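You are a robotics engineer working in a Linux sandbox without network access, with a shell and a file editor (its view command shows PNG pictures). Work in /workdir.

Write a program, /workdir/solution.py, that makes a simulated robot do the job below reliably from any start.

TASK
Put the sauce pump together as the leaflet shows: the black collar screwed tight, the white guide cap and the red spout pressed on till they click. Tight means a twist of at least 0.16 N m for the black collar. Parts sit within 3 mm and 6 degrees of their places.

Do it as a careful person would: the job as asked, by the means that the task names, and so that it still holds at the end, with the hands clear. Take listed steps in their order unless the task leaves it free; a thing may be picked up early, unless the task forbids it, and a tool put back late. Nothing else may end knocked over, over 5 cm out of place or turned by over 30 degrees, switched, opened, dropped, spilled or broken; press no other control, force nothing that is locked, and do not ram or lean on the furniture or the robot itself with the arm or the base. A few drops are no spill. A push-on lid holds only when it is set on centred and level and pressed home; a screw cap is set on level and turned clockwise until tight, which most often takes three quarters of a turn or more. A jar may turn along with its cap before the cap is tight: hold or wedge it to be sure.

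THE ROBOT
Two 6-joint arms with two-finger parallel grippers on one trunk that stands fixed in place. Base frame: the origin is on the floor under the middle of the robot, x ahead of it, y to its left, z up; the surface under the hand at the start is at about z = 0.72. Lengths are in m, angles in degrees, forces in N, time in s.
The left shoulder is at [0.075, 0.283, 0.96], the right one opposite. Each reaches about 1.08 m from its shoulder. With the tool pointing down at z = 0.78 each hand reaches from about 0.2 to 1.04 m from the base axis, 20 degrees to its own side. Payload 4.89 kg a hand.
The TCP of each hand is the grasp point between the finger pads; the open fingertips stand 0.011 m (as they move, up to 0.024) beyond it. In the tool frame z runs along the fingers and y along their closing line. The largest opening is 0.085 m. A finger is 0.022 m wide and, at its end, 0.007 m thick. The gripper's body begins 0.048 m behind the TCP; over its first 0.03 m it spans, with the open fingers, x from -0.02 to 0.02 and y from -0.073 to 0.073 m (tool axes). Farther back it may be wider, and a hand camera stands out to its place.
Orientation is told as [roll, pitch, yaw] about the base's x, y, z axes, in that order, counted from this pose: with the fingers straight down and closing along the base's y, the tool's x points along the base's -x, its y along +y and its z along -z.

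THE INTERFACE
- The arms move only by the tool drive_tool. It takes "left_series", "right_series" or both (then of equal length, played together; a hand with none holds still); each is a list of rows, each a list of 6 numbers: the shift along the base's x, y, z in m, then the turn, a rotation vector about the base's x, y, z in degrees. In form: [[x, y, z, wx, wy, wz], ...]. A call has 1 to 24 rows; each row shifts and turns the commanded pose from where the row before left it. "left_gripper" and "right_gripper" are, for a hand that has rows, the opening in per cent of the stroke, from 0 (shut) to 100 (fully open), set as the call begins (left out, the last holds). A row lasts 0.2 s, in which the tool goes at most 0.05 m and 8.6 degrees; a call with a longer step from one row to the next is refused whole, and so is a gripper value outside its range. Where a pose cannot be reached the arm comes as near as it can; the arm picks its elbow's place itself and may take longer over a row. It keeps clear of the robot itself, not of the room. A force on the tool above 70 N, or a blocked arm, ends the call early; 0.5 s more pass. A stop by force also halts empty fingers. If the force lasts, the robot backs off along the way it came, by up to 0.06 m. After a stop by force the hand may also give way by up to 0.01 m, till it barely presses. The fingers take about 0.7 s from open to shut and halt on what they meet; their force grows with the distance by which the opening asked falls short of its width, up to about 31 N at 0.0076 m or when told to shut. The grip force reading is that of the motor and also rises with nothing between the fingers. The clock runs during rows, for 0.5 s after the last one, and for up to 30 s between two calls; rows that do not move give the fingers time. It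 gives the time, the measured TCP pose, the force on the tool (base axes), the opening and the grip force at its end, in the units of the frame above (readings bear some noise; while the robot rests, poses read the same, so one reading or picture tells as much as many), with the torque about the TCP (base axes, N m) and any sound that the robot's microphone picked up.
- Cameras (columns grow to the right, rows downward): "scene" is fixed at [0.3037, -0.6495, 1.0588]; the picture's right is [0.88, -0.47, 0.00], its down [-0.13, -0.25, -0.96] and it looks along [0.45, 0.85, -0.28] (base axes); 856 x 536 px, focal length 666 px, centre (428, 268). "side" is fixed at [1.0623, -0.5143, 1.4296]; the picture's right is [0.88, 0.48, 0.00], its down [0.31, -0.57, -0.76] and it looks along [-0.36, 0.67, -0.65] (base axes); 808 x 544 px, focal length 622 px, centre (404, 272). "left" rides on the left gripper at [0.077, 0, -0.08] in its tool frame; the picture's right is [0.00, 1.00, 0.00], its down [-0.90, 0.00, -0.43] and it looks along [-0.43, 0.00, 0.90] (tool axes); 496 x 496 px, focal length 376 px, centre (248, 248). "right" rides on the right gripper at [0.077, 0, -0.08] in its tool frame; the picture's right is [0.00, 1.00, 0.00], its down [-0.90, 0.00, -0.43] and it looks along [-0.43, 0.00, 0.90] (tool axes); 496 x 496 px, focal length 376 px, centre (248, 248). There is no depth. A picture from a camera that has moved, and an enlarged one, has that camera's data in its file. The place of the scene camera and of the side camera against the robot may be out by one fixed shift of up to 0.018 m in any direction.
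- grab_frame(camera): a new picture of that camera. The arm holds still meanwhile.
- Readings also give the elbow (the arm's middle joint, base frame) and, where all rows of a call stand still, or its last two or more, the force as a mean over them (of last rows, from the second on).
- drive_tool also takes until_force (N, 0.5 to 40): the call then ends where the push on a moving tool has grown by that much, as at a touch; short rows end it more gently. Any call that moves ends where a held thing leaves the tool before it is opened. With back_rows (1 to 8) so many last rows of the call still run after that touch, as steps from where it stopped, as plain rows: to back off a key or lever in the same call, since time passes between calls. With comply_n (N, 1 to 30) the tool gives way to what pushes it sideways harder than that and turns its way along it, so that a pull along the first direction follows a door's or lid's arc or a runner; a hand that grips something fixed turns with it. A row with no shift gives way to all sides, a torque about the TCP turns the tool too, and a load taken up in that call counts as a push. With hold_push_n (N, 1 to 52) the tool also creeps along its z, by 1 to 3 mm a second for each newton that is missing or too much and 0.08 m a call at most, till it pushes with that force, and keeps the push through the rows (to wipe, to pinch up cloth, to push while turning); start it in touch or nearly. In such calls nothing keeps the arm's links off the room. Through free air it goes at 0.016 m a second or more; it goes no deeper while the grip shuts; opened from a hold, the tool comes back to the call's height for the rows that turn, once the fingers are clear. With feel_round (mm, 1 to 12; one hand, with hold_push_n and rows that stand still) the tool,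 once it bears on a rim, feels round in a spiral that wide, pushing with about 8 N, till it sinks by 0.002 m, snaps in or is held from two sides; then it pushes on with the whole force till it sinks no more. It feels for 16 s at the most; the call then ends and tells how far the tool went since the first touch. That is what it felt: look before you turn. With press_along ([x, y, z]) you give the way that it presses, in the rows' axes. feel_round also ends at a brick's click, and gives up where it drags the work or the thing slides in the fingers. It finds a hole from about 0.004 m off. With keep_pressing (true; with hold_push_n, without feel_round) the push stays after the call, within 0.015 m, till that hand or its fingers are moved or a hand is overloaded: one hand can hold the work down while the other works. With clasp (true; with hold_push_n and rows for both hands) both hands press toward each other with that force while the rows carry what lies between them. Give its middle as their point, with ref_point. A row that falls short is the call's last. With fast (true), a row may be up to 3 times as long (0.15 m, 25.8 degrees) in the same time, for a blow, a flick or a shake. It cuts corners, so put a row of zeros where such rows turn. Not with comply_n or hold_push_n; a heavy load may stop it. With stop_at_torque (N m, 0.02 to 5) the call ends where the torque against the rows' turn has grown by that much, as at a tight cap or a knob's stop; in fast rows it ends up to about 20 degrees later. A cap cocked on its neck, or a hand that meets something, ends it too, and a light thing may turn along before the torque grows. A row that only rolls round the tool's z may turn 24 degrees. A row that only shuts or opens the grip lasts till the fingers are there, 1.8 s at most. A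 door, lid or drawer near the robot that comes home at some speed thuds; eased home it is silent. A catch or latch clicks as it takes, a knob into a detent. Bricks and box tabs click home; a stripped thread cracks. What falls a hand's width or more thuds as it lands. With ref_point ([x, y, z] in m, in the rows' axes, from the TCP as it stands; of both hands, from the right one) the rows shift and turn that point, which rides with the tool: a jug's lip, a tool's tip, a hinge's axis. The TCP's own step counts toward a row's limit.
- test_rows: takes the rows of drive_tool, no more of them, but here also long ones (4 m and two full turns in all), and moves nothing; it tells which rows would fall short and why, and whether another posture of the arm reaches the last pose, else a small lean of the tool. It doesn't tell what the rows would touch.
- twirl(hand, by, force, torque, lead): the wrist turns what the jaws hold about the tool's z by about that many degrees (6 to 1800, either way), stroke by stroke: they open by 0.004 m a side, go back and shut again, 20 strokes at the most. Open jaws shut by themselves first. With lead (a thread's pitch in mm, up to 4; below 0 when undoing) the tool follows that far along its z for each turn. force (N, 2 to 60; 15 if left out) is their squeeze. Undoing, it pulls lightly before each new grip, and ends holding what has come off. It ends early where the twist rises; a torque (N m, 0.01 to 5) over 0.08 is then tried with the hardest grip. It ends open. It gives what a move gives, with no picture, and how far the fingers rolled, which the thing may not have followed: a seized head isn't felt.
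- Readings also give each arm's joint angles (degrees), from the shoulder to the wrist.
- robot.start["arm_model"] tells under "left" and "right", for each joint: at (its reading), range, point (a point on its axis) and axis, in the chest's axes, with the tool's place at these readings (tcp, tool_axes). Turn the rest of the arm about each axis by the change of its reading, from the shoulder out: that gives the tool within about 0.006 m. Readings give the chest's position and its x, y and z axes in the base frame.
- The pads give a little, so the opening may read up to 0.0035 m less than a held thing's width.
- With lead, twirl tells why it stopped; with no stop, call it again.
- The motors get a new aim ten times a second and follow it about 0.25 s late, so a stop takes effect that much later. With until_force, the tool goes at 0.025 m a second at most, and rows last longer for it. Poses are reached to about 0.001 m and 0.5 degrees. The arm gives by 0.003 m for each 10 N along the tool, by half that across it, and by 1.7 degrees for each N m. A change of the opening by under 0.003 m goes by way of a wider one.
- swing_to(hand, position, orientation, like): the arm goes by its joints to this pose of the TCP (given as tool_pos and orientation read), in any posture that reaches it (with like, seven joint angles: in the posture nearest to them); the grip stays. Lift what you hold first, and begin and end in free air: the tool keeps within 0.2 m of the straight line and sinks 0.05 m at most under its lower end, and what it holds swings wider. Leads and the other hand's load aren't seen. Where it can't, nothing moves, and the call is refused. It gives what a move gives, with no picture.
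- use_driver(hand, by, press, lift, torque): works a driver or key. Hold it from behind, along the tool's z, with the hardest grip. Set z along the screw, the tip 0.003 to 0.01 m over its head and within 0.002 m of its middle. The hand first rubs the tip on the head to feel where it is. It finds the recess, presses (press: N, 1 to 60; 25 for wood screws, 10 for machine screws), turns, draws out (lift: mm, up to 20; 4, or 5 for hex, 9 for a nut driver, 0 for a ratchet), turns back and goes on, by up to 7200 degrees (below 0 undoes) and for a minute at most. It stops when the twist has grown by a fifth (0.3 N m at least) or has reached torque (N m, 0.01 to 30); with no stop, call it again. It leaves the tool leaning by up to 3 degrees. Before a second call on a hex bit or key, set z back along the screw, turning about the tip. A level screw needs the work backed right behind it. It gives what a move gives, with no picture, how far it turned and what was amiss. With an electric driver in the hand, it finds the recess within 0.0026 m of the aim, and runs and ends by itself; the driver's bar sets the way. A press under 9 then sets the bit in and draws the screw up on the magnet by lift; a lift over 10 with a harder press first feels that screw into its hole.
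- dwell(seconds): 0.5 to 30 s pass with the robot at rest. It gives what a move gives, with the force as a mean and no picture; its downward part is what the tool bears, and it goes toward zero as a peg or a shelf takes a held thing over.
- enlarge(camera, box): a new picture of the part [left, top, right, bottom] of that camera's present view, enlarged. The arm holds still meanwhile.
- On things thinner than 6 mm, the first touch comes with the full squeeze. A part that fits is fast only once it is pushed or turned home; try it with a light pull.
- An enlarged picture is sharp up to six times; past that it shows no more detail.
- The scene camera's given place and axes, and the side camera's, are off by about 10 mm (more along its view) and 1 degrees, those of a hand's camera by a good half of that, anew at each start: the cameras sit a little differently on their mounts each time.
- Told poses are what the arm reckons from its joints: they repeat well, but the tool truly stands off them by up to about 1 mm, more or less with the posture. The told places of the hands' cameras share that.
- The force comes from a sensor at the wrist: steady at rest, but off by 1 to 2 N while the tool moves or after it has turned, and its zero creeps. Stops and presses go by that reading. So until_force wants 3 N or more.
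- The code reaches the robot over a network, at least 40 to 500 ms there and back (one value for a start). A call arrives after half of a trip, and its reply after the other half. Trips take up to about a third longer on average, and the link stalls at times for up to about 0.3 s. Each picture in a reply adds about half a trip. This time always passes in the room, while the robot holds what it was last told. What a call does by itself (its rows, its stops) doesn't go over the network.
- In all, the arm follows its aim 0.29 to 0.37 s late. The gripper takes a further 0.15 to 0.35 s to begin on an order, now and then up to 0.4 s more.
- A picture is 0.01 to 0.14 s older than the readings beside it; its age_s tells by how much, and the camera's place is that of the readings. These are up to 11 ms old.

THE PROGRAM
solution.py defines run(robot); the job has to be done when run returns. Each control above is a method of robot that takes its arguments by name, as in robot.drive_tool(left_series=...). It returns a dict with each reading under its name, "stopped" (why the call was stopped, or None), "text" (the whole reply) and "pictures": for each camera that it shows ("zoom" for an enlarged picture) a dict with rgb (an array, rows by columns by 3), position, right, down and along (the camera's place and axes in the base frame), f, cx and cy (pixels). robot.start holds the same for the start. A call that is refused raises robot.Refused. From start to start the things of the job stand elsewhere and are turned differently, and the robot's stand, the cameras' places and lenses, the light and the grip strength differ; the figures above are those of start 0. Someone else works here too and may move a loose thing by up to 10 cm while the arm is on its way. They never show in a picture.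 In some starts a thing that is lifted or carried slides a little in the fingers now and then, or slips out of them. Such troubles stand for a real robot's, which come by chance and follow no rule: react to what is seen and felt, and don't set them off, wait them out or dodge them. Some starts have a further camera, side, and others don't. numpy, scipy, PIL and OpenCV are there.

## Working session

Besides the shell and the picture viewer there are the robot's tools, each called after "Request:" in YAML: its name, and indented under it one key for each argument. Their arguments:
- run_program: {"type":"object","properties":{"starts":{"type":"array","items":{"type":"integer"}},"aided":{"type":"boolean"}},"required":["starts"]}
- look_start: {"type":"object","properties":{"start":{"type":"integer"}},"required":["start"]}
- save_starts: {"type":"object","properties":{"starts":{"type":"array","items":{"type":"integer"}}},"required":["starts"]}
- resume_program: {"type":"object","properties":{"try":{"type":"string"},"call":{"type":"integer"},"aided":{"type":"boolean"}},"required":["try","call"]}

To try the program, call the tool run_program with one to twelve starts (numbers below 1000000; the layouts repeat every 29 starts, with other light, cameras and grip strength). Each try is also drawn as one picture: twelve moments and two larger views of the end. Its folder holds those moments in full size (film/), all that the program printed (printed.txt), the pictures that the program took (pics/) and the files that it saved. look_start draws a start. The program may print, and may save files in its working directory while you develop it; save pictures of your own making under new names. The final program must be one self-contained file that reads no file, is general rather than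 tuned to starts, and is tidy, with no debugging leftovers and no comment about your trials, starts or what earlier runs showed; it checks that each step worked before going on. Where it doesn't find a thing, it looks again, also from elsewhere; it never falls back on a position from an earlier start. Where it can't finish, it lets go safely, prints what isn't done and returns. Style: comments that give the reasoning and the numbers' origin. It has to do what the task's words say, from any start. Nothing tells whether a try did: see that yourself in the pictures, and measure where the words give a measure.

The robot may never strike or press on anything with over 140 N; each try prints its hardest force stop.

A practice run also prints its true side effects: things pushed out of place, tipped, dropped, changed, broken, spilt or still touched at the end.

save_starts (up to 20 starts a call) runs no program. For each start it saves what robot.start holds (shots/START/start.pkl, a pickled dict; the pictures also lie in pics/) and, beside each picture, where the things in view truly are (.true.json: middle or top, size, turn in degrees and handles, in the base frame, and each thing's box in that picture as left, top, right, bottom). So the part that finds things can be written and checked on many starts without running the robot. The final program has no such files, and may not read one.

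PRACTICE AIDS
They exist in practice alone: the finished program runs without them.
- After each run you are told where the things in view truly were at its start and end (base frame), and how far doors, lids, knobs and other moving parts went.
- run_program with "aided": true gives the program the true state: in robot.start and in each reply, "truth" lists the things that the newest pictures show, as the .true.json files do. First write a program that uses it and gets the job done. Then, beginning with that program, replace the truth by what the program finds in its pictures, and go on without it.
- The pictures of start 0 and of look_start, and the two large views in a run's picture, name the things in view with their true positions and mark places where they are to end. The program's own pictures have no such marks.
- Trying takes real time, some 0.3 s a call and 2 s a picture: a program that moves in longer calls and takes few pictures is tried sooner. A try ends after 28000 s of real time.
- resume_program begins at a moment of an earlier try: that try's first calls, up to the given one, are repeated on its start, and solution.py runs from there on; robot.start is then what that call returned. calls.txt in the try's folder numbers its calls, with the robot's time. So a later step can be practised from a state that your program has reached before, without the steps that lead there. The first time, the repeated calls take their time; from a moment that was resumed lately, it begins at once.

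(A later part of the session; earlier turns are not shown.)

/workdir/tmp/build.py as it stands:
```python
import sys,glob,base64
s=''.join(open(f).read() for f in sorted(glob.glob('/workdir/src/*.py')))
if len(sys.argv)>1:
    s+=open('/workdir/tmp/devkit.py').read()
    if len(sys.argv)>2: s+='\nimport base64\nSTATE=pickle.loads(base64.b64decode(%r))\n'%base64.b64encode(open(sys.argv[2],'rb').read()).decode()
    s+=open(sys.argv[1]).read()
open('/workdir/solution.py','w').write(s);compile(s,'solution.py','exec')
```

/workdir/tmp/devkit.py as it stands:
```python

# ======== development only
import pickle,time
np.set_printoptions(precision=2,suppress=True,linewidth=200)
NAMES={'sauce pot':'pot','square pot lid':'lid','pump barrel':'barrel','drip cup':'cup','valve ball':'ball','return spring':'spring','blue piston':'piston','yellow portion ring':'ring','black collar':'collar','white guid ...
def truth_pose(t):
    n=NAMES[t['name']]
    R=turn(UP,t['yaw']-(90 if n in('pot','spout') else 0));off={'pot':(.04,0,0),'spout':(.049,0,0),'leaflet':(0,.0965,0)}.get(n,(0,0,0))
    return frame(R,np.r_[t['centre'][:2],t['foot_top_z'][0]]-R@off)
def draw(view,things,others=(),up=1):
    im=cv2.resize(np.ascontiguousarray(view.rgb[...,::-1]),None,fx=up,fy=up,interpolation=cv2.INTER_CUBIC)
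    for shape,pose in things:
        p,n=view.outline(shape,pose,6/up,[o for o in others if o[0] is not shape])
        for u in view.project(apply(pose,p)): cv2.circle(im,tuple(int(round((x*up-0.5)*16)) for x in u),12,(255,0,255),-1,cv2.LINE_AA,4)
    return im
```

```bash
cd /workdir; cat src/g_scene.py
```

```text
# ---------------------------------------------------------------- finding things

CELL = 0.004
CELLS = np.stack(np.meshgrid(np.arange(0.2, 1.3, CELL), np.arange(-0.55, 0.8, CELL), indexing="ij"), -1)

def coloured(name, *colours):
    return [(colour, solid) for colour, solid in zip(colours, SHAPES[name].solids) if colour]


# Which colour shows where on each thing, in the order of the search: large and gaudy things come
# first, and what has been found is left out of the pictures in which the rest is sought.
COLOURS = {
    "leaflet": coloured("leaflet", "print") + coloured("leaflet", "grey"),
    "parts board": coloured("parts board", "green"),
    "lid board": coloured("lid board", "green"),
    "pot": [("grey", Box((-0.058, -0.058, 0.1), (0.058, 0.058, 0.105))),
            ("dark", Box((0.07, -0.07, 0.004), (0.146, 0.07, 0.008)))],
    "lid": coloured("lid", "grey"),
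    "spout": coloured("spout", "red", None, "red"),
    "cup": coloured("cup", "red"),
    "ring": coloured("ring", "yellow"),
    "piston": coloured("piston", "blue", "grey") + coloured("piston", "blue"),
    "barrel": coloured("barrel", "pale"),
    "collar": coloured("collar", "dark"),
    "cap": coloured("cap", "pale"),
    "spring": coloured("spring", "grey"),
    "ball": coloured("ball", "grey"),
}
LYING = {"barrel": 0.018, "spring": 0.0117, "piston": 0.0125}       # how high their axes are when they lie


def paint(chart, points, value):
    """Fills the outline of these points, as seen from above, on a chart of the table."""
    cells = np.round((points[:, :2] - CELLS[0, 0]) / CELL).astype(np.int32)
    cv2.fillConvexPoly(chart, cv2.convexHull(np.ascontiguousarray(cells[:, ::-1])), value)


def height_map(things):
    """A chart of how high the things reach over the table."""
    tops = np.zeros(CELLS.shape[:2], np.float32)
    solids = [apply(pose, solid.corners()) for shape, pose in things for solid in shape.solids]
    for corners in sorted(solids, key=lambda corners: corners[:, 2].max()):
        paint(tops, corners, float(corners[:, 2].max() - TABLE))
    return tops


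def colour_maps(views):
    """For the views of one camera: how much each pixel has of each colour, from 0 to 255."""
    def ramp(x, none, full):
        return np.clip((x - none) / (full - none), 0, 1)

    logs = np.log(np.array([cv2.GaussianBlur(view.rgb, (0, 0), 0.8) for view in views], np.float32) + 8)
    logs[..., ::2] -= logs[..., 1:2]
    # The green of the boards takes out the camera's cast and gain. The limits lie midway between
    # the log ratios of red and of blue to green that the things have under neutral light.
    board_green = np.array([-0.35, 0, -0.16], np.float32)
    greens = logs[(logs[..., 0] < -0.2) & (logs[..., 2] < 0)]
    logs -= np.median(greens, 0) - board_green if len(greens) > 1000 else [0, np.median(logs[..., 1]), 0]
    maps = []
    for red, light, blue in np.moveaxis(logs, -1, 1):
        grey = ramp(np.hypot(red - 0.01, blue + 0.02), 0.2, 0.1)
        lines = cv2.blur(ramp(np.abs(cv2.Laplacian(light, -1)), 0.03, 0.1), (25, 25))
        shares = dict(print=ramp(lines, 0.02, 0.1) * cv2.blur(grey, (7, 7)), grey=grey, dark=grey * ramp(light, -0.15, -0.45), pale=grey * ramp(light, -0.45, -0.15),
                      red=ramp(red, 0.35, 0.55), yellow=ramp(-blue, 0.45, 0.6) * ramp(red, 0.5, 0.4),
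                      blue=ramp(blue - red, 0.35, 0.5), green=ramp(np.hypot(red + 0.35, blue + 0.16), 0.22, 0.12),
                      wood=ramp(np.hypot(red - 0.16, blue + 0.3), 0.17, 0.1))
        maps.append({colour: (255 * share).astype(np.uint8) for colour, share in shares.items()})
    return maps


def postures(name):
    """The ways in which a thing can rest on a level, each with the turns that make it look different."""
    if name not in STEPS:
        return [(frame(turn(UP, angle)), np.arange(0, 180, 5)) for angle in (0, 180)]
    found = [(np.eye(4), np.arange(0, STEPS[name].period or 1, 10))]
    if name in LYING:
        found.append((frame(turn([0, 1, 0], 90), (-SHAPES[name].middle[2], 0, LYING[name])), np.arange(0, 360, 10)))
    return found


def freedom_of(name):
    """How far off a first estimate of a loose part may be. It may lean on a board's edge."""
    tilt = 0 if name == "ball" else 9
    return [0.01, 0.01, 0.004, tilt, tilt, 5 if STEPS[name].period else 0]


def template(name, pose):
    """Points in a thing, which should show its colours, and beside it, which should not: (colour, weight, points)."""
    shape, random, found = SHAPES[name], np.random.default_rng(0), []
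    for colour, solid in COLOURS[name]:
        corners = solid.corners()
        cloud = random.uniform(corners.min(0), corners.max(0), (20000, 3))
        inside = apply(pose, cloud[solid.distance(cloud) < 0.001][:3000])
        beside = inside + random.uniform(-1, 1, inside.shape) * [1, 1, 0] * (0.012 + shape.extent / 10)
        beside = beside[~shape.hides(apply(inverse(pose), beside - UP), apply(inverse(pose), pose[:3, 3] + 99 * UP), 0.003)]
        found += [(colour, sign / len(COLOURS[name]), points) for sign, points in ((1, inside), (-1.5 if name == "ball" else -1, beside))]
    return found


class Search:
    """Finds things in views from above: their colours suggest places, their edges decide between them."""

    LAYER = 0.006

    def __init__(self, cameras):
        self.views = [view for views in cameras for view in views]
        self.colours = [maps for views in cameras if views for maps in colour_maps(views)]
        self.free = [np.full(view.rgb.shape[:2], 255, np.uint8) for view in self.views]
        self.known, self.charts = [], {}
        for view, free in zip(self.views, self.free):
            for shape, pose in view.blockers:
                self.cover(view, free, shape, pose, 14)
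        # The table is the outline of the largest stretch of wood and boards.
        top = ndimage.binary_opening(self.chart("wood", 0) + self.chart("green", 0) > 45, iterations=2)
        labels = ndimage.label(ndimage.binary_dilation(top, iterations=4))[0] * top
        self.table = np.zeros(top.shape, np.uint8)
        if top.any():
            paint(self.table, CELLS[labels == np.argmax(np.bincount(labels[top]))], 1)

    @staticmethod
    def cover(view, free, shape, pose, border):
        for solid in shape.solids:
            hull = cv2.convexHull(np.clip(view.project(apply(pose, solid.corners())), -1e4, 1e4).astype(np.int32))
            cv2.fillConvexPoly(free, hull, 0)
            cv2.polylines(free, [hull], True, 0, border)

    def know(self, things):
        """Leaves these things out of the search from now on; only on the boards can others stand."""
        for shape, pose in things[len(self.known):]:
            if shape not in (SHAPES["parts board"], SHAPES["lid board"]):
                self.charts = {}
                for view, free in zip(self.views, self.free):
                    self.cover(view, free, shape, pose, 4)
        self.known = things

    def share(self, colour, sample):
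        """The share of the views that see a colour at some places; sample(view, image) looks those up."""
        seen, free = (sum(sample(view, image).astype(np.float32) for view, image in zip(self.views, images))
                      for images in ([maps[colour] & free for maps, free in zip(self.colours, self.free)], self.free))
        return seen / (free + 80)       # a place that hardly any view sees counts for little

    def chart(self, colour, layer):
        """That share in per cent, for each cell at this height over the table."""
        def from_above(view, image):
            lens = np.array([[view.f, 0, view.centre[0] - 0.5], [0, view.f, view.centre[1] - 0.5], [0, 0, 1]])
            return cv2.warpPerspective(image, lens @ inverse(view.pose)[:3] @ plane, CELLS.shape[1::-1],
                                       flags=cv2.INTER_NEAREST | cv2.WARP_INVERSE_MAP)

        if (colour, layer) not in self.charts:
            plane = np.array([[0, CELL, CELLS[0, 0, 0]], [CELL, 0, CELLS[0, 0, 1]],
                              [0, 0, TABLE + layer * self.LAYER], [0, 0, 1]])
            self.charts[colour, layer] = (100 * self.share(colour, from_above)).astype(np.int16)
        return self.charts[colour, layer]

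    def wall(self, leaflet):
        """The wall that the table stands against, behind the leaflet: a shape and its pose."""
        points = CELLS[self.table > 0]
        along = cv2.minAreaRect(points.astype(np.float32))[2]
        back = turn(UP, along + 90 * round((bearing(leaflet[:3, 1]) - along) / 90))
        way = max((points @ back[:2, 0]).max(), (apply(leaflet, SHAPES["leaflet"].corners) @ back[:, 0]).max())
        return Shape([Box((way, -2, 0), (way + 1, 2, 3))]), frame(back)

    def votes(self, patches, pose):
        """For each cell, how well the colours suit a template that is shifted there from this pose."""
        score = np.zeros(CELLS.shape[:2], np.float32)
        for colour, weight, points in patches:
            total, points = np.zeros(score.shape, np.int16), points[:int(70 * abs(weight))]
            for i, j, layer in np.round(apply(pose, points) / [CELL, CELL, self.LAYER]).astype(int):
                chart = self.chart(colour, layer)[max(i, 0):i if i < 0 else None, max(j, 0):j if j < 0 else None]
                total[max(-i, 0):max(-i, 0) + chart.shape[0], max(-j, 0):max(-j, 0) + chart.shape[1]] += chart
            score += total * np.float32(weight / len(points) / 100)
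        return score

    def suggest(self, name, posture, turns, count):
        """The poses in this posture that the colours speak for most, and how much."""
        shape, patches, scores, poses = SHAPES[name], template(name, posture), [], []
        tops = height_map([(thing, pose) for thing, pose in self.known if thing.middle[2] < 0.02])
        for angle in turns:
            turned = frame(turn(UP, angle), UP * 0.004 * (name in STEPS))      # on the table or on a board
            score = self.votes(patches, turned) * self.table * (name in STEPS or tops == 0)
            for _ in range(count if len(turns) == 1 else 2):
                i, j = np.unravel_index(np.argmax(score), score.shape)
                scores.append(float(score[i, j]))
                level = (min(tops[i, j], 0.012) - 0.004) * (name in STEPS)
                poses.append(shifted(turned @ posture, np.r_[CELLS[i, j], TABLE + level]))
                cv2.circle(score, (int(j), int(i)), int(shape.extent / CELL), 0, -1)
        marks = shape.middle + np.array([UP, [name not in STEPS or STEPS[name].period == 360, 0, 0]]) * shape.extent / 2
        places = np.array([apply(pose, marks).ravel() for pose in poses])
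        return [(scores[k], poses[k]) for k in best_apart(scores, places, shape.extent, count)]

    def suits(self, name, pose):
        """From 0 to 1: how well the colours suit a thing at this pose."""
        return sum(weight * self.share(colour, lambda view, image: look_up(image, view.project(points))).mean()
                   for colour, weight, points in template(name, pose))

    def find(self, name, earlier, doubts):
        """The pose that a thing most likely has, or None. Each doubt is a place where a close look failed."""
        shape, fits = SHAPES[name], []
        freedom = freedom_of(name) if name in STEPS else [0.02, 0.02, 0, 0, 0, 5]

        def fit(pose):
            worth = [view.sees(apply(pose, shape.corners), self.known).mean() * view.scale(pose[:3, 3]) for view in self.views]
            views = [self.views[k] for k in np.argsort(worth)[-6:] if worth[k]]
            for found, share in fit_widely(shape, pose, views, freedom, 0.006 + shape.extent / 10, self.known, 2):
                colour = self.suits(name, found)
                doubt = sum(np.linalg.norm(apply(found, shape.middle) - place) < 0.02 for place in doubts)
                if share > 0.28 and colour > 0.12:
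                    fits.append((share + colour - 0.2 * doubt, found))

        if earlier is not None:
            fit(earlier)
            # No wrong fit of a part scores over 0.9, and none of a large thing over 1.2.
            if fits and max(score for score, _ in fits) > (1.0 if name in STEPS else 1.25):
                return max(fits, key=lambda found: found[0])[1]
        count = 10 if name == "ball" else 4 if name in STEPS else 2     # any grey speck may be the ball
        hints = [hint for posture, turns in postures(name) for hint in self.suggest(name, posture, turns, count)]
        for score, pose in hints:
            if name == "ball" or score > max(score for score, _ in hints) - 0.2 - 0.1 * len(doubts):
                fit(pose)
        if fits and name not in STEPS:      # a large thing may lie farther from its hint than one fit reaches
            fit(max(fits, key=lambda found: found[0])[1])
        return max(fits, key=lambda found: found[0])[1] if fits else None
```

```bash
cd /workdir; sed -n 1,330p src/h_job.py
```

```text
# ---------------------------------------------------------------- the job

LOOK = 0.055        # a part is halted this far over its mate, so that the camera sees both
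STAGING = 3.0       # the cost of setting a part down on the way, to grip it anew
# A right fit has half or more of its edges borne out, a wrong one a third at most. The spring's sides
# show only where a coil touches them, and an empty spot gives it 0.15.
SURE = {name: 0.25 if name == "spring" else 0.4 for name in SHAPES}
# Where a part that has caught is tried next, in mm along and across the camera's view, which tells depth least well.
PECKS = [(-1, 0), (1, 0), (0, 0.8), (0, -0.8), (-2.2, 0), (2.2, 0), (0, 2), (0, -2)]
PARK = {"left": (0.42, 0.42, 1.1), "right": (0.42, -0.42, 1.1)}
# Places, leans and rolls from which the hand cameras see the whole table, each spot from several sides.
OUTLOOKS = {
    "left": [((0.52, 0.36, 1.12), -10, 35), ((0.66, 0.16, 1.1), 0, 15), ((0.8, 0.42, 1.1), -5, 0),
             ((0.94, 0.46, 1.08), 35, -150), ((0.92, 0.16, 1.08), 35, 150)],
    "right": [((0.4, 0.0, 1.12), -15, -40), ((0.5, -0.22, 1.1), -10, -25), ((0.78, -0.18, 1.1), 0, -15),
              ((0.7, -0.08, 1.1), 15, 150)],
}
# Until the things are found, anything up to the leaflet's height may stand anywhere.
UNKNOWN = (Shape([Box((0.3, -1, 0), (2, 1, TABLE + 0.27))]), np.eye(4))


class Plan(NamedTuple):
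    cost: float
    arm: Arm
    tool: np.ndarray
    opening: float
    direct: bool        # whether the part can be fitted from this grip


def level_freedom(name, pose):
    """How far off the pose of a thing may be that stands or lies at a known height, or that leans."""
    if abs(pose[2, 0]) > 0.99999:
        return [0, 0.003, 0.003, 2, 0, 0]
    return [0.003, 0.003, 0.001 * (pose[2, 2] < 0.99999), 0, 0, 2 * (name not in STEPS or STEPS[name].period > 0)]


def back_off(tool, way):
    return tool @ frame(origin=(0, 0, -way))


class Job:
    def __init__(self, robot):
        self.robot = robot
        self.arms = [Arm(robot, "left"), Arm(robot, "right")]
        self.poses = {}         # where each thing is, but for the one in a hand
        self.doubts = {name: [] for name in SHAPES}
        self.lookouts = {}      # for each part offered to the pump: the arm, and a pose to look at it from
        self.fast = set()       # parts that have clicked or been screwed, and must not be pulled at
        self.fitted = []
        self.origins = {}       # where each part was last picked up from the table
        self.table = None
        self.fixtures = [TRUNK, UNKNOWN]
        self.surveys = 0
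        self.dragged = False

    # -------- moving about

    def things(self, *without):
        return [(SHAPES[name], pose) for name, pose in self.poses.items() if name not in without]

    def other(self, arm):
        return self.arms[arm is self.arms[0]]

    def obstacles(self, arm, *without):
        """What an arm has to keep clear of while the other one is parked."""
        other = self.other(arm)
        return self.things(*without) + self.fixtures + [(other.body(other.facing(PARK[other.hand])), np.eye(4))]

    def go(self, arm, goal, opening=None):
        other = self.other(arm)
        things = self.things() + self.fixtures + [(other.body(other.pose), np.eye(4))]
        arm.follow(route(arm, goal, things, arm.opening if opening is None else opening), opening=opening)
        if np.linalg.norm(difference(arm.pose, goal)[:3]) > 0.005:
            raise Trouble(f"the {arm.hand} hand fell short of its goal")

    @staticmethod
    def is_parked(arm):
        return np.linalg.norm(arm.pose[:3, 3] - PARK[arm.hand]) < 0.01

    def park(self, arm):
        if not self.is_parked(arm):
            self.go(arm, arm.facing(PARK[arm.hand]))

    def travel(self, arm, goal, opening=None):
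        self.park(self.other(arm))
        self.go(arm, goal, opening)

    # -------- finding and measuring

    def calibrate(self):
        for arm in self.arms:
            arm.calibrate()
            for outlook in OUTLOOKS[arm.hand]:      # the pads may need another background to show well
                if arm.mount_share < 0.8:
                    self.travel(arm, arm.facing(*outlook), 0.085)
                    arm.calibrate()

    def survey(self):
        """Looks over the table, each time from somewhat other places, and finds all things anew."""
        aside = 0.04 * heading(137 * self.surveys) * (self.surveys > 0)
        self.surveys += 1
        cameras = []
        for arm in sorted(self.arms, key=self.is_parked):
            cameras.append([])
            for position, lean, roll in OUTLOOKS[arm.hand]:
                try:
                    self.travel(arm, arm.facing(position + aside, lean, roll), None if arm.load else 0.085)
                    cameras[-1].append(arm.look())
                except NoWay:
                    continue
        search, earlier, self.poses = Search(cameras), self.poses, {}
        self.table = search.table
        for name in COLOURS:
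            if name not in {*self.fitted, *self.fast, *(arm.load for arm in self.arms)}:
                pose = search.find(name, earlier.get(name), self.doubts[name])
                if pose is None and name not in STEPS:
                    pose = earlier.get(name)
                if pose is not None:
                    self.poses[name] = pose
                if pose is not None and name == "pot":
                    self.move_pump(pose)
                search.know(self.things())
        if "leaflet" in self.poses:
            self.fixtures = [TRUNK, search.wall(self.poses["leaflet"])]

    def move_pump(self, pot):
        """Sets the pot's pose, level on the table. What is fitted goes along with it."""
        self.poses["pot"] = frame(turn(UP, bearing(pot[:3, 0])), np.r_[pot[:2, 3], TABLE])
        for name in {*self.fitted, *self.fast}:
            self.poses[name] = self.place(name, STEPS[name].home)

    def fit(self, name, pose, views, freedom, span):
        """The pose near this one that the views bear out best, and how well."""
        shape = SHAPES[name]
        others = self.things(name) + [(SHAPES[arm.load], arm.pose @ arm.held) for arm in self.arms if arm.load not in (None, name)]
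        fits = fit_widely(shape, pose, views, freedom, span, others)
        # Of fits that are about as good, the one that is nearer to what was expected is the likelier.
        ways = np.linalg.norm([apply(found, shape.middle) - apply(pose, shape.middle) for found, _ in fits], axis=1)
        return fits[np.argmax([share for _, share in fits] - np.minimum(0.3 * (ways / span) ** 2, 0.1))]

    def measure(self, name, pose, views, freedom, span):
        found, share = self.fit(name, pose, views, freedom, span)
        if share < SURE[name]:
            raise Unseen(f"the {name} is not where it was expected")
        return found

    def look_at(self, arm, name, pose, freedom, span):
        """The pose of a thing as an enlarged picture shows it."""
        return self.measure(name, pose, [arm.look(apply(pose, SHAPES[name].corners), span + 0.006)], freedom, span)

    def close_looks(self, name, views):
        """Arms and tool poses for a close look at a part, best first: unhindered, and unlike the views so far."""
        middle, way = apply(self.poses[name], SHAPES[name].middle), 0.17 + SHAPES[name].extent
        marks, looks = apply(self.poses[name], SHAPES[name].corners[::5]) + 0.002 * UP, []
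        for arm in self.arms:
            # The part is to show near the middle of the picture, a little over the fingers.
            tools = np.array([arm.facing(middle, lean, roll) @ frame(origin=-apply(MOUNT, (0, -0.1 * way, way)))
                              for lean in range(-15, 61, 15) for roll in range(0, 360, 30)])
            costs, joints = rate(arm, tools, np.tile(-0.02 * UP, (len(tools), 1, 1)), hand_balls(0.085), self.obstacles(arm))
            costs += effort(arm.joints, joints) + 0.3 * (arm.hand == "right") + 2 * (bool(views) and self.is_parked(arm))
            for cost, tool in zip(costs[np.isfinite(costs)], tools[np.isfinite(costs)]):
                eye = apply(tool, MOUNT[:3, 3])
                hidden = np.any([shape.hides(apply(inverse(at), marks), apply(inverse(at), eye)) for shape, at in self.things(name)], 0)
                apart = min([angle_between(eye - middle, view.eye - middle) for view in views] + [30])
                looks.append((cost + 5 * hidden.mean() + abs(angle_between(eye - middle, UP) - 28) / 20 - apart / 8, arm, tool))
        return [look[1:] for look in sorted(looks, key=lambda look: look[0])]

    def inspect(self, name):
        """Measures a loose part from close by and from two sides, which tells its height and its tilt."""
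        pose, views = self.poses[name], []
        for _ in range(2):
            for arm, tool in self.close_looks(name, views)[:5]:
                try:
                    self.travel(arm, tool, 0.085)
                    views.append(arm.look(apply(pose, SHAPES[name].corners), 0.016))
                    break
                except NoWay:
                    continue
        try:
            pose = self.measure(name, pose, views, freedom_of(name), 0.01)
        except Unseen:
            self.doubts[name].append(apply(pose, SHAPES[name].middle))
            raise
        flat = self.flat(name, pose)
        self.poses[name] = pose if flat is None else self.fit(name, flat, views, level_freedom(name, flat), 0.003)[0]

    def flat(self, name, pose):
        """A part that nearly stands or lies flat on the table or a board does so exactly: that pose, or None."""
        shape, lying = SHAPES[name], abs(pose[2, 2]) < 0.5 and name in ("spring", "piston")
        middle, height = apply(pose, shape.middle), LYING[name] if lying else shape.middle[2]
        axes = turn(UP, bearing(pose[:3, 2 * lying])) @ turn([0, 1, 0], 90 * lying)
        levels = level_under(apply(pose, shape.corners), self.things())
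        level = levels[np.argmin(np.abs(levels + height - middle[2]))]
        leaning = np.degrees(PLATE / np.ptp(shape.corners[:, 2 * lying]))      # as it would on a board's edge
        limit = min(0.6 * leaning, 6) if np.ptp(levels) else 7
        if angle_between(pose[:3, 2], axes[:, 2]) < limit and abs(middle[2] - level - height) < 0.006:
            return frame(axes, np.r_[middle[:2], level + height] - axes @ shape.middle)
        return None

    def measure_load(self, arm):
        """Measures the held part; tells whether it has slid or swung in the fingers."""
        name, before = arm.load, arm.pose @ arm.held
        freedom = np.array([0.003, 0.003, 0.003, *[4 * (name != "ball")] * 2, 3 * bool(STEPS[name].period)])
        try:
            pose = self.look_at(arm, name, before, freedom, 0.007)
        except Unseen:
            pose = self.look_at(arm, name, before, 3 * freedom, 0.018)
        arm.held = inverse(arm.pose) @ pose
        return np.linalg.norm(pose[:3, 3] - before[:3, 3]) > 0.003 or angle_between(pose[:3, 2], before[:3, 2]) > 3

    def measure_pump(self, arm):
        """Measures the pump in the very posture for fitting the held part, so that the arm's own error
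        drops out. Returns how far the rod's tip leans aside, if the part goes over it."""
        step = STEPS[arm.load]
        pose, mouth = self.poses[step.mate], self.place(arm.load, step.entry)[:3, 3]
        around = np.vstack([apply(pose, SHAPES[step.mate].corners), mouth])
        views = [arm.look(np.clip(around, mouth - 0.08, mouth + 0.08), 0.012)]
        found = self.measure(step.mate, pose, views, level_freedom(step.mate, pose), 0.005)
        self.move_pump(found @ inverse(pose) @ self.poses["pot"])
        if step.entry != ROD_TIP:
            return np.zeros(3)
        piston = self.poses["piston"]       # its short head lets the rod lean
        found = self.measure("piston", piston, views, [0.0005, 0.0005, 0, 3, 3, 0], 0.004)
        return apply(found, UP * 0.08) - apply(piston, UP * 0.08)

    # -------- choosing grips and places

    def place(self, name, height=None):
        """The pose of a part at this height over its place; by default where the hand lets go of it."""
        step = STEPS[name]
        return self.poses["pot"] @ frame(origin=(step.across, 0, step.home + step.drop if height is None else height))

    def spots(self, name, pose):
        """Level places with room around them, well within the left arm's reach, to set a part down on."""
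        tops = height_map(self.things(name))
        radius = np.ptp(SHAPES[name].corners[:, 1]) / 2
        size = int(2 * (radius + 0.012) / CELL) + 1
        level = ndimage.maximum_filter(tops, size) == ndimage.minimum_filter(tops, size)
        room = ndimage.distance_transform_edt(tops < 0.009) * CELL - radius
        fit = level & (room > 0.025) & (ndimage.distance_transform_edt(self.table) * CELL > radius + 0.07)
        places = np.c_[CELLS[fit], TABLE + tops[fit]]
        reach = np.linalg.norm((places - self.arms[0].kinematics.base)[:, :2], axis=1)
        way = np.linalg.norm(places - self.poses["pot"][:3, 3], axis=1) + np.linalg.norm(places - pose[:3, 3], axis=1)
        scores = np.minimum(room[fit], 0.1) - np.maximum(np.abs(reach - 0.62) - 0.15, 0) - 0.03 * way
        return [frame(origin=places[k]) for k in best_apart(scores, places, 0.08, 6)]

    def plan(self, name, staging=STAGING, without=()):
        """The cheapest way to pick a part up so that it can be fitted, or else be set down, upright if that can be."""
        step, pose = STEPS[name], self.poses[name]
        spins = TURNS + (0 if step.period else bearing(pose[2, :3]))        # the first has the fingers close level
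        alike = (TURNS[:, None] - TURNS) % (step.period or 15) == 0
        spots, best = self.spots(name, pose), None
        aims = {"fit": 0, "stand": staging, **({"lay": staging + 8} if pose[2, 2] < 0.7 and name in LYING else {})}
        choices = [(cost + extra, aim, held, arm) for cost, fits, held in holds(name) for aim, extra in aims.items()
                   if fits or aim != "fit" for arm in self.arms]
        things = {arm: self.obstacles(arm, name, *without) for arm in self.arms}
        for cost, aim, held, arm in sorted(choices, key=lambda choice: choice[0]):
            if best and cost >= best.cost - 0.5:
                break
            tools = spun(pose, spins) @ inverse(held)
            narrow, joints = rate_picks(arm, name, tools, pose, 0.008, things[arm])
            if not np.isfinite(narrow).any():
                continue
            wide = rate_picks(arm, name, tools, pose, 0.016, things[arm])[0]
            total = cost + np.minimum(wide, narrow + 1.5) + effort(arm.joints, joints)
            for target in {"fit": [self.place(name)], "stand": spots, "lay": []}[aim]:
                rise = step.entry - step.home - step.drop + LOOK if aim == "fit" else HOVER
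                places, ends = rate_places(arm, name, spun(target, spins) @ inverse(held), rise, things[arm])
                onward = np.where(alike | (aim != "fit"), places + effort(joints[:, None], ends), np.inf).min(1)
                if np.isfinite(total + onward).any():
                    break
            total += 0 if aim == "lay" else onward
            k = np.argmin(total)
            if total[k] < (best.cost if best else np.inf):
                best = Plan(total[k], arm, tools[k], step.width + (0.016 if wide[k] < narrow[k] + 1.5 else 0.008), aim == "fit")
        return best

    def choose_place(self, arm, targets, period, rise):
        """Of these poses for the held part, turned about the vertical by any multiple of the period, the handiest."""
        things = self.obstacles(arm)
        for target in targets:
            poses = np.array([frame(turn(UP, angle) @ target[:3, :3], target[:3, 3]) for angle in range(0, 360, period)])
            costs, joints = rate_places(arm, arm.load, poses @ inverse(arm.held), rise, things, reserve=0.2)
            if rise == HOVER:       # on the table, the part itself needs room too
                costs[clearance(placed(poses, load_balls(arm.load, np.eye(4))) + (0, 0, 0.007, 0), things) < 0] = np.inf
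            if np.isfinite(costs).any():
                return poses[np.argmin(costs + effort(arm.joints, joints))]
        raise NoWay(f"the {arm.hand} hand cannot put the {arm.load} down")

    # -------- handling

    def make_room(self, name):
        """Sets aside a loose part that keeps the hands from this one."""
        def distance(other):
            return np.linalg.norm(self.poses[other][:3, 3] - self.poses[name][:3, 3])

        for other in sorted(set(STEPS) & set(self.poses) - {name, *self.fitted}, key=distance):
            if distance(other) < 0.2 and self.plan(name, without=[other]):
                self.inspect(other)
                plan = self.plan(other, staging=0)
                if plan:
                    self.pick(other, plan)
                    return self.set_down(plan.arm)
        self.doubts[name].append(apply(self.poses[name], SHAPES[name].middle))
        raise Trouble(f"no hand can get at the {name}")

    def pick(self, name, plan):
        arm, width = plan.arm, STEPS[name].width
        held = inverse(plan.tool) @ self.poses[name]
        self.travel(arm, back_off(plan.tool, HOVER), plan.opening)
        # A last look from here takes out the arm's own error, and tells if the part has been moved meanwhile.
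        before = self.poses[name]
        self.poses[name] = self.look_at(arm, name, before, level_freedom(name, before), 0.005)
        tool = self.poses[name] @ inverse(held)
        arm.move(back_off(tool, 0.045))
        if arm.touch(tool):
            arm.move(back_off(arm.pose, HOVER))
            raise Trouble(f"the fingers met something on their way to the {name}")
        arm.open_to(width - 0.008)      # 7.6 mm short of the width gives the full squeeze
        if abs(arm.opening - width) > 0.004:
            arm.open_to(plan.opening)
            arm.move(back_off(arm.pose, HOVER))
            raise Trouble(f"the fingers missed the {name}")
        pose = self.poses.pop(name)
        arm.load, arm.held = name, inverse(arm.pose) @ pose
        on_axis = apply(arm.held, UP * apply(inverse(arm.held), (0, 0, 0.01))[2])
        arm.held[1, 3] -= on_axis[1]    # the fingers centre what they close on
        self.doubts[name] = []
```

```bash
cd /workdir; sed -n 331,620p src/h_job.py
```

```text
        arm.lift(0.02, 0.007)
        if np.linalg.norm((pose - self.place(name))[:2, 3]) < 0.03:     # it is taken off the pump
            arm.lift(max(STEPS[name].entry - self.height(pose), 0))
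        else:
            self.origins[name] = pose

    def let_go(self, arm):
        name = arm.load
        self.poses[name] = arm.pose @ arm.held
        arm.release(STEPS[name].width + 0.01)
        arm.lift(HOVER)

    def set_down(self, arm):
        """Sets the held part down where there is room: upright if that can be, else lying, else as it was found."""
        name, now = arm.load, arm.pose @ arm.held
        targets = self.spots(name, now)
        if name in LYING and now[2, 2] < 0.7:
            level = align(now[:3, 2], now[:3, 2] * [1, 1, 0]) @ now[:3, :3]
            targets += [frame(level, spot[:3, 3] + UP * LYING[name] - level @ SHAPES[name].middle) for spot in targets]
        pose = self.choose_place(arm, targets + [self.origins.get(name, now)], 5, HOVER)
        self.travel(arm, shifted(pose, UP * 0.03) @ inverse(arm.held))
        try:
            self.measure_load(arm)
        except Unseen:
            pass        # the touch will tell when it is down
        if not arm.touch(shifted(pose, UP * 0.006) @ inverse(arm.held)):
            arm.touch(shifted(pose, -UP * 0.012) @ inverse(arm.held), 3.5, 0.0015)
        self.let_go(arm)

    def fetch(self, name):
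        """Gets a part into a hand in a grip that serves for fitting it; returns that arm."""
        for moves in range(4):
            self.unload()
            if name not in self.poses:
                raise Trouble(f"the {name} is nowhere to be seen")
            self.inspect(name)
            plan = self.plan(name, STAGING * (1 + 3 * moves))
            if not plan:
                self.make_room(name)
                continue
            self.pick(name, plan)
            if plan.direct:
                return plan.arm
        raise Trouble(f"the {name} cannot be held the right way")

    def hindrances(self):
        """For how many parts the pot stands badly: too far for a hand to come from straight above, or in their way."""
        collar = self.place("collar", STEPS["collar"].entry + LOOK + 0.03)[:3, 3]
        count = int(all(arm.kinematics.margin(arm.kinematics.solve(arm.facing(collar)))[0] < 6 for arm in self.arms))
        for name in STEPS:
            if name in self.poses and np.linalg.norm(self.poses[name][:3, 3] - self.poses["pot"][:3, 3]) < 0.22:
                others = [other for other in STEPS if other != name]
                count += not self.plan(name, 0, others) and bool(self.plan(name, 0, others + ["pot"]))
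        return count

    def draw_pot_near(self):
        """If the pot stands badly, draws it by one of its walls a little way to where it stands better."""
        pot, arm, least, best = self.poses["pot"], self.arms[0], self.hindrances(), None
        inward = bearing(arm.kinematics.base - pot[:3, 3])
        outline, things = placed(pot, load_balls("pot", np.eye(4))) + (0, 0, 0.004, 0), self.things("pot")
        # Less than 5 cm, so that it is still in its place.
        for shift in [way * heading(inward + angle) for way in (0.042, 0.028) for angle in (0, 25, -25, 50, -50, 80, -80)]:
            if least and all(clearance(outline + np.r_[shift * share, 0], things) > 0.003 for share in (0.5, 1)):
                self.poses["pot"] = shifted(pot, shift)
                count = self.hindrances()
                if count < least:
                    least, best = count, shift
        self.poses["pot"] = pot
        if best is None:
            return
        tools = np.array([pot @ frame(turn(UP, side)) @ frame(origin=(along, 0.0585, 0.108))
                          @ frame(turn([0, 1, 0], lean) @ turn(UP, flip) @ TOOL_DOWN)
                          for side in range(0, 360, 90) for along in (0, -0.02, 0.02) for lean in (0, -15, 15) for flip in (0, 180)])
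        ways = np.tile([0.02 * UP, HOVER * UP, best, best + HOVER * UP], (len(tools), 1, 1))
        costs, joints = rate(arm, tools, ways, hand_balls(0.025, 0.003), self.obstacles(arm, "pot"))
        # A pull through the pot's middle does not turn it.
        costs += effort(arm.joints, joints) + 50 * np.abs(np.cross(tools[:, :3, 3] - pot[:3, 3], unit(best))[:, 2])
        if np.isfinite(costs).any():
            self.drag(arm, tools[np.argmin(costs)], best)

    def drag(self, arm, tool, shift):
        wall = inverse(self.poses["pot"]) @ tool
        self.travel(arm, shifted(tool, UP * 0.1), 0.025)
        self.measure_pot(arm, 0.005)
        tool = self.poses["pot"] @ wall
        arm.move(shifted(tool, UP * 0.03))
        if not arm.touch(tool):
            self.dragged = True
            arm.open_to(0)
            arm.move(shifted(tool, shift), 0.004)
            arm.open_to(0.025)
            self.move_pump(arm.pose @ inverse(wall))
        arm.lift(0.1)
        self.measure_pot(arm, 0.012)

    def measure_pot(self, arm, span):
        pot = self.poses["pot"]
        self.move_pump(self.look_at(arm, "pot", pot, np.multiply(level_freedom("pot", pot), span / 0.005), span))

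    # -------- fitting

    def height(self, pose):
        return pose[2, 3] - self.poses["pot"][2, 3]

    def overlook(self, arm, tool):
        """The nearest pose to this one at which the held part hides little of its mate."""
        mate, back = STEPS[arm.load].mate, bearing(-tool[:3, 0])
        tools = np.array([tool] + [shifted(tool, way * heading(back + angle)) for way in (0.015, 0.03, 0.05, 0.08)
                                   for angle in (0, 45, -45, 90, -90, 135, -135, 180)])
        hand = np.vstack([hand_balls(arm.opening), load_balls(arm.load, arm.held)])
        able = np.isfinite(rate(arm, tools, np.tile(-0.01 * UP, (len(tools), 1, 1)), hand, self.obstacles(arm), 0.2)[0])
        seen = able * [len(arm.preview(tool).outline(SHAPES[mate], self.poses[mate], 2, self.things(mate))[0]) for tool in tools]
        return tools[np.argmax(seen >= 0.7 * seen.max())]

    def lower(self, arm, tool, depth):
        """Lowers the held part along tool(height); tells whether it has got to this depth."""
        name, step = arm.load, STEPS[arm.load]
        heights, end = [min(self.height(arm.pose @ arm.held), step.entry + LOOK)], depth - 0.004 * (not step.drop)
        while heights[-1] > end:
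            # A stop takes effect 0.33 s late: at 1 mm a row that adds 5 N, which no part minds.
            ticklish = any(abs(heights[-1] - spot) < 0.009 for spot in (step.entry, step.entry - 0.015, depth))
            heights.append(max(heights[-1] - (0.001 if ticklish else 0.004), end))
        touched = arm.follow([tool(height) for height in heights], until_force=6)
        if name in CLICKING and "snap" not in arm.heard and self.height(arm.pose @ arm.held) < depth + 0.007:
            arm.touch(shifted(arm.aim, -UP * 0.012), 12, 0.001)     # from 22 N on, the fingers would slide
        if name in CLICKING and "snap" in arm.heard:
            return True
        if not touched or self.height(arm.pose @ arm.held) > depth + 0.003:
            self.measure_load(arm)
        return self.height(arm.pose @ arm.held) < depth + (0.0015 if name in CLICKING else 0.003)

    def insert(self, arm):
        """Lines the held part up with the pump, lowers it into its place and lets go."""
        name, step = arm.load, STEPS[arm.load]
        depth = THREAD_START if name == "collar" else step.home + step.drop

        def tool(height):
            share = np.clip((height - step.entry + 0.04) / 0.025, 0, 1)     # a part on the rod draws it upright
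            return shifted(self.place(name, height) @ spin, aside + share * lean) @ inverse(arm.held)

        aside = lean = np.zeros(3)
        for _ in range(3):
            pose = self.choose_place(arm, [self.place(name, depth)], step.period or 5, step.entry - depth + LOOK)
            spin = frame((inverse(self.place(name)) @ pose)[:3, :3])
            self.lookouts[name] = arm, inverse(self.poses["pot"]) @ shifted(tool(depth), UP * HOVER)
            self.travel(arm, self.overlook(arm, tool(step.entry + LOOK)))
            if not self.measure_load(arm):
                break
        lean = self.measure_pump(arm)
        arm.move(tool(step.entry + LOOK))
        along = unit(arm.pose[:3, 0] * (1, 1, 0))
        pecks = [(x * along + y * np.cross(UP, along)) / 1000 for x, y in PECKS]
        for _ in range(14):
            arm.heard = ""
            if self.lower(arm, tool, depth):
                break
            push = arm.force
            arm.lift(0.006, 0.003)
            push = (push - arm.force) * (1, 1, 0)
            # A chamfer pushes the part toward the hole; at rest the readings scatter by about 0.4 N.
            guided = np.linalg.norm(push) > 1.2 and np.linalg.norm(aside) < 0.0035
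            aside = aside + 0.001 * unit(push) if guided else pecks.pop(0) if pecks else np.zeros(3)
        else:
            raise Trouble(f"the {name} does not go on")
        if name in CLICKING + ("collar",):
            self.fast.add(name)
        self.let_go(arm)

    def clasp_collar(self, arm, height):
        """Sets the open hand upright around the collar, whose foot is at this height."""
        width = STEPS["collar"].width
        axes = align(arm.aim[:3, 2], -UP) @ arm.aim[:3, :3]
        if arm.touch(frame(axes, self.place("collar", height + fingertip(width))[:3, 3]), opening=width + 0.013):
            raise Trouble("the fingers met something on their way to the collar")

    def screw(self):
        """Turns the collar until the twist has been reached twice running, each time with a new grip."""
        arm, rolled, stops = self.go_to_lookout("collar"), 0, 0
        start = self.height(self.poses["collar"])
        while stops < 2:
            if rolled > 2.5 * THREAD_TURN:
                raise Trouble("the collar does not get tight")
            # The hand creeps up while it twirls, so it is set back every two strokes.
            self.clasp_collar(arm, max(start - rolled / 360 * THREAD_PITCH / 1000, STEPS["collar"].home))
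            turned, tight = arm.twirl(60 if stops else 310)
            rolled, stops = rolled + max(turned, 30), (stops + 1) * tight
        arm.lift(HOVER)

    def go_to_lookout(self, name):
        arm, tool = self.lookouts[name]
        tool = self.poses["pot"] @ tool
        if STEPS[name].drop:        # the camera has to look straight down the barrel
            eye = self.place(name, STEPS[name].entry + 0.15)
            tools = spun(eye, TURNS) @ frame(TOOL_DOWN) @ frame(origin=-arm.mount[:3, 3])
            costs, joints = rate(arm, tools, np.tile(-0.01 * UP, (len(tools), 1, 1)), hand_balls(arm.opening), self.obstacles(arm))
            tool = tools[np.argmin(costs + effort(arm.joints, joints))]
        if np.linalg.norm(difference(arm.pose, tool)[:3]) > 0.015:
            self.travel(arm, tool, max(arm.opening, STEPS[name].width + 0.01))
        return arm

    def check(self, name):
        """Looks whether a part that has been let go sits in its place."""
        arm, step = self.go_to_lookout(name), STEPS[name]
        home = self.place(name, step.home)
        around = apply(home, SHAPES[name].corners)
        around[:, 2] = np.maximum(around[:, 2], around[:, 2].max() - 0.05)
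        views = [arm.look(around, 0.012)]
        if name in SUNK:        # the bore's own edges bear out some of these circles, hence the higher bar
            fits = fit_widely(SUNK[name], home, views, [0.002, 0.002, 0, 0, 0, 0], 0.004, ())
            return max(share for _, share in fits) > SURE[name] + 0.08
        try:
            self.poses[name] = self.measure(name, home, views, [0.002, 0.002, 0.003, 2, 2, 3 * bool(step.period)], 0.008)
        except Unseen:
            return False
        miss = difference(home, self.poses[name])
        return np.linalg.norm(miss[:2]) < 0.003 and abs(miss[2]) < 0.003 and np.linalg.norm(miss[3:]) < 4

    def fit_part(self, name):
        # After trouble, a part that was being offered to the pump may have dropped into its place.
        offered = name in self.lookouts and not any(arm.load for arm in self.arms)
        if name not in self.fast and not (offered and self.check(name)):
            self.insert(self.fetch(name))
        if name == "collar":
            self.screw()
        if not self.check(name):
            raise Trouble(f"the {name} does not sit right")
        self.fitted.append(name)
        self.move_pump(self.poses["pot"])

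    # -------- the whole

    def withdraw(self):
        """Takes the hands straight up out of whatever they were at."""
        for arm in self.arms:
            way = [pose for pose in straight(arm.aim, shifted(arm.aim, UP * (TABLE + 0.28 - arm.aim[2, 3])), 0.015)
                   if pose[2, 3] > arm.aim[2, 3] and arm.kinematics.margin(arm.kinematics.solve(pose))[0] > 0]
            if way and not arm.load:
                arm.open_to(arm.opening + 0.008)
            arm.follow(way)

    def unload(self):
        for arm in self.arms:
            if arm.load:
                self.set_down(arm)

    def persist(self, what, action, *arguments):
        """Does a step; after trouble, looks over the table and tries again. Tells whether it got done."""
        for attempt in range(6):
            try:
                if attempt:
                    self.withdraw()
                    with contextlib.suppress(NoWay):        # a survey may yet show room for the part
                        self.unload()
                    self.survey()
                action(*arguments)
                return True
            except Trouble as trouble:
                print(f"{what}: {trouble}")
        return False

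    def prepare(self):
        if not self.surveys:
            self.calibrate()
            self.survey()
        if "pot" not in self.poses:
            raise Trouble("the pot is nowhere to be seen")
        if not self.dragged:
            self.draw_pot_near()

    def leave(self):
        self.unload()
        for arm in sorted(self.arms, key=lambda arm: arm.pose[2, 3]):
            self.park(arm)

    def work(self):
        if self.persist("looking round", self.prepare):
            for name in STEPS:
                if name not in self.fitted and not self.persist(name, self.fit_part, name):
                    break
        self.persist("leaving", self.leave)
        missing = [name for name in STEPS if name not in self.fitted]
        print("Not fitted: " + ", ".join(missing) if missing else "The pump is put together.")


def run(robot):
    Job(robot).work()
```

```bash
cd /workdir; python3 tmp/build.py tmp/devrun.py; wc -l solution.py
```

```text
1900 solution.py
```

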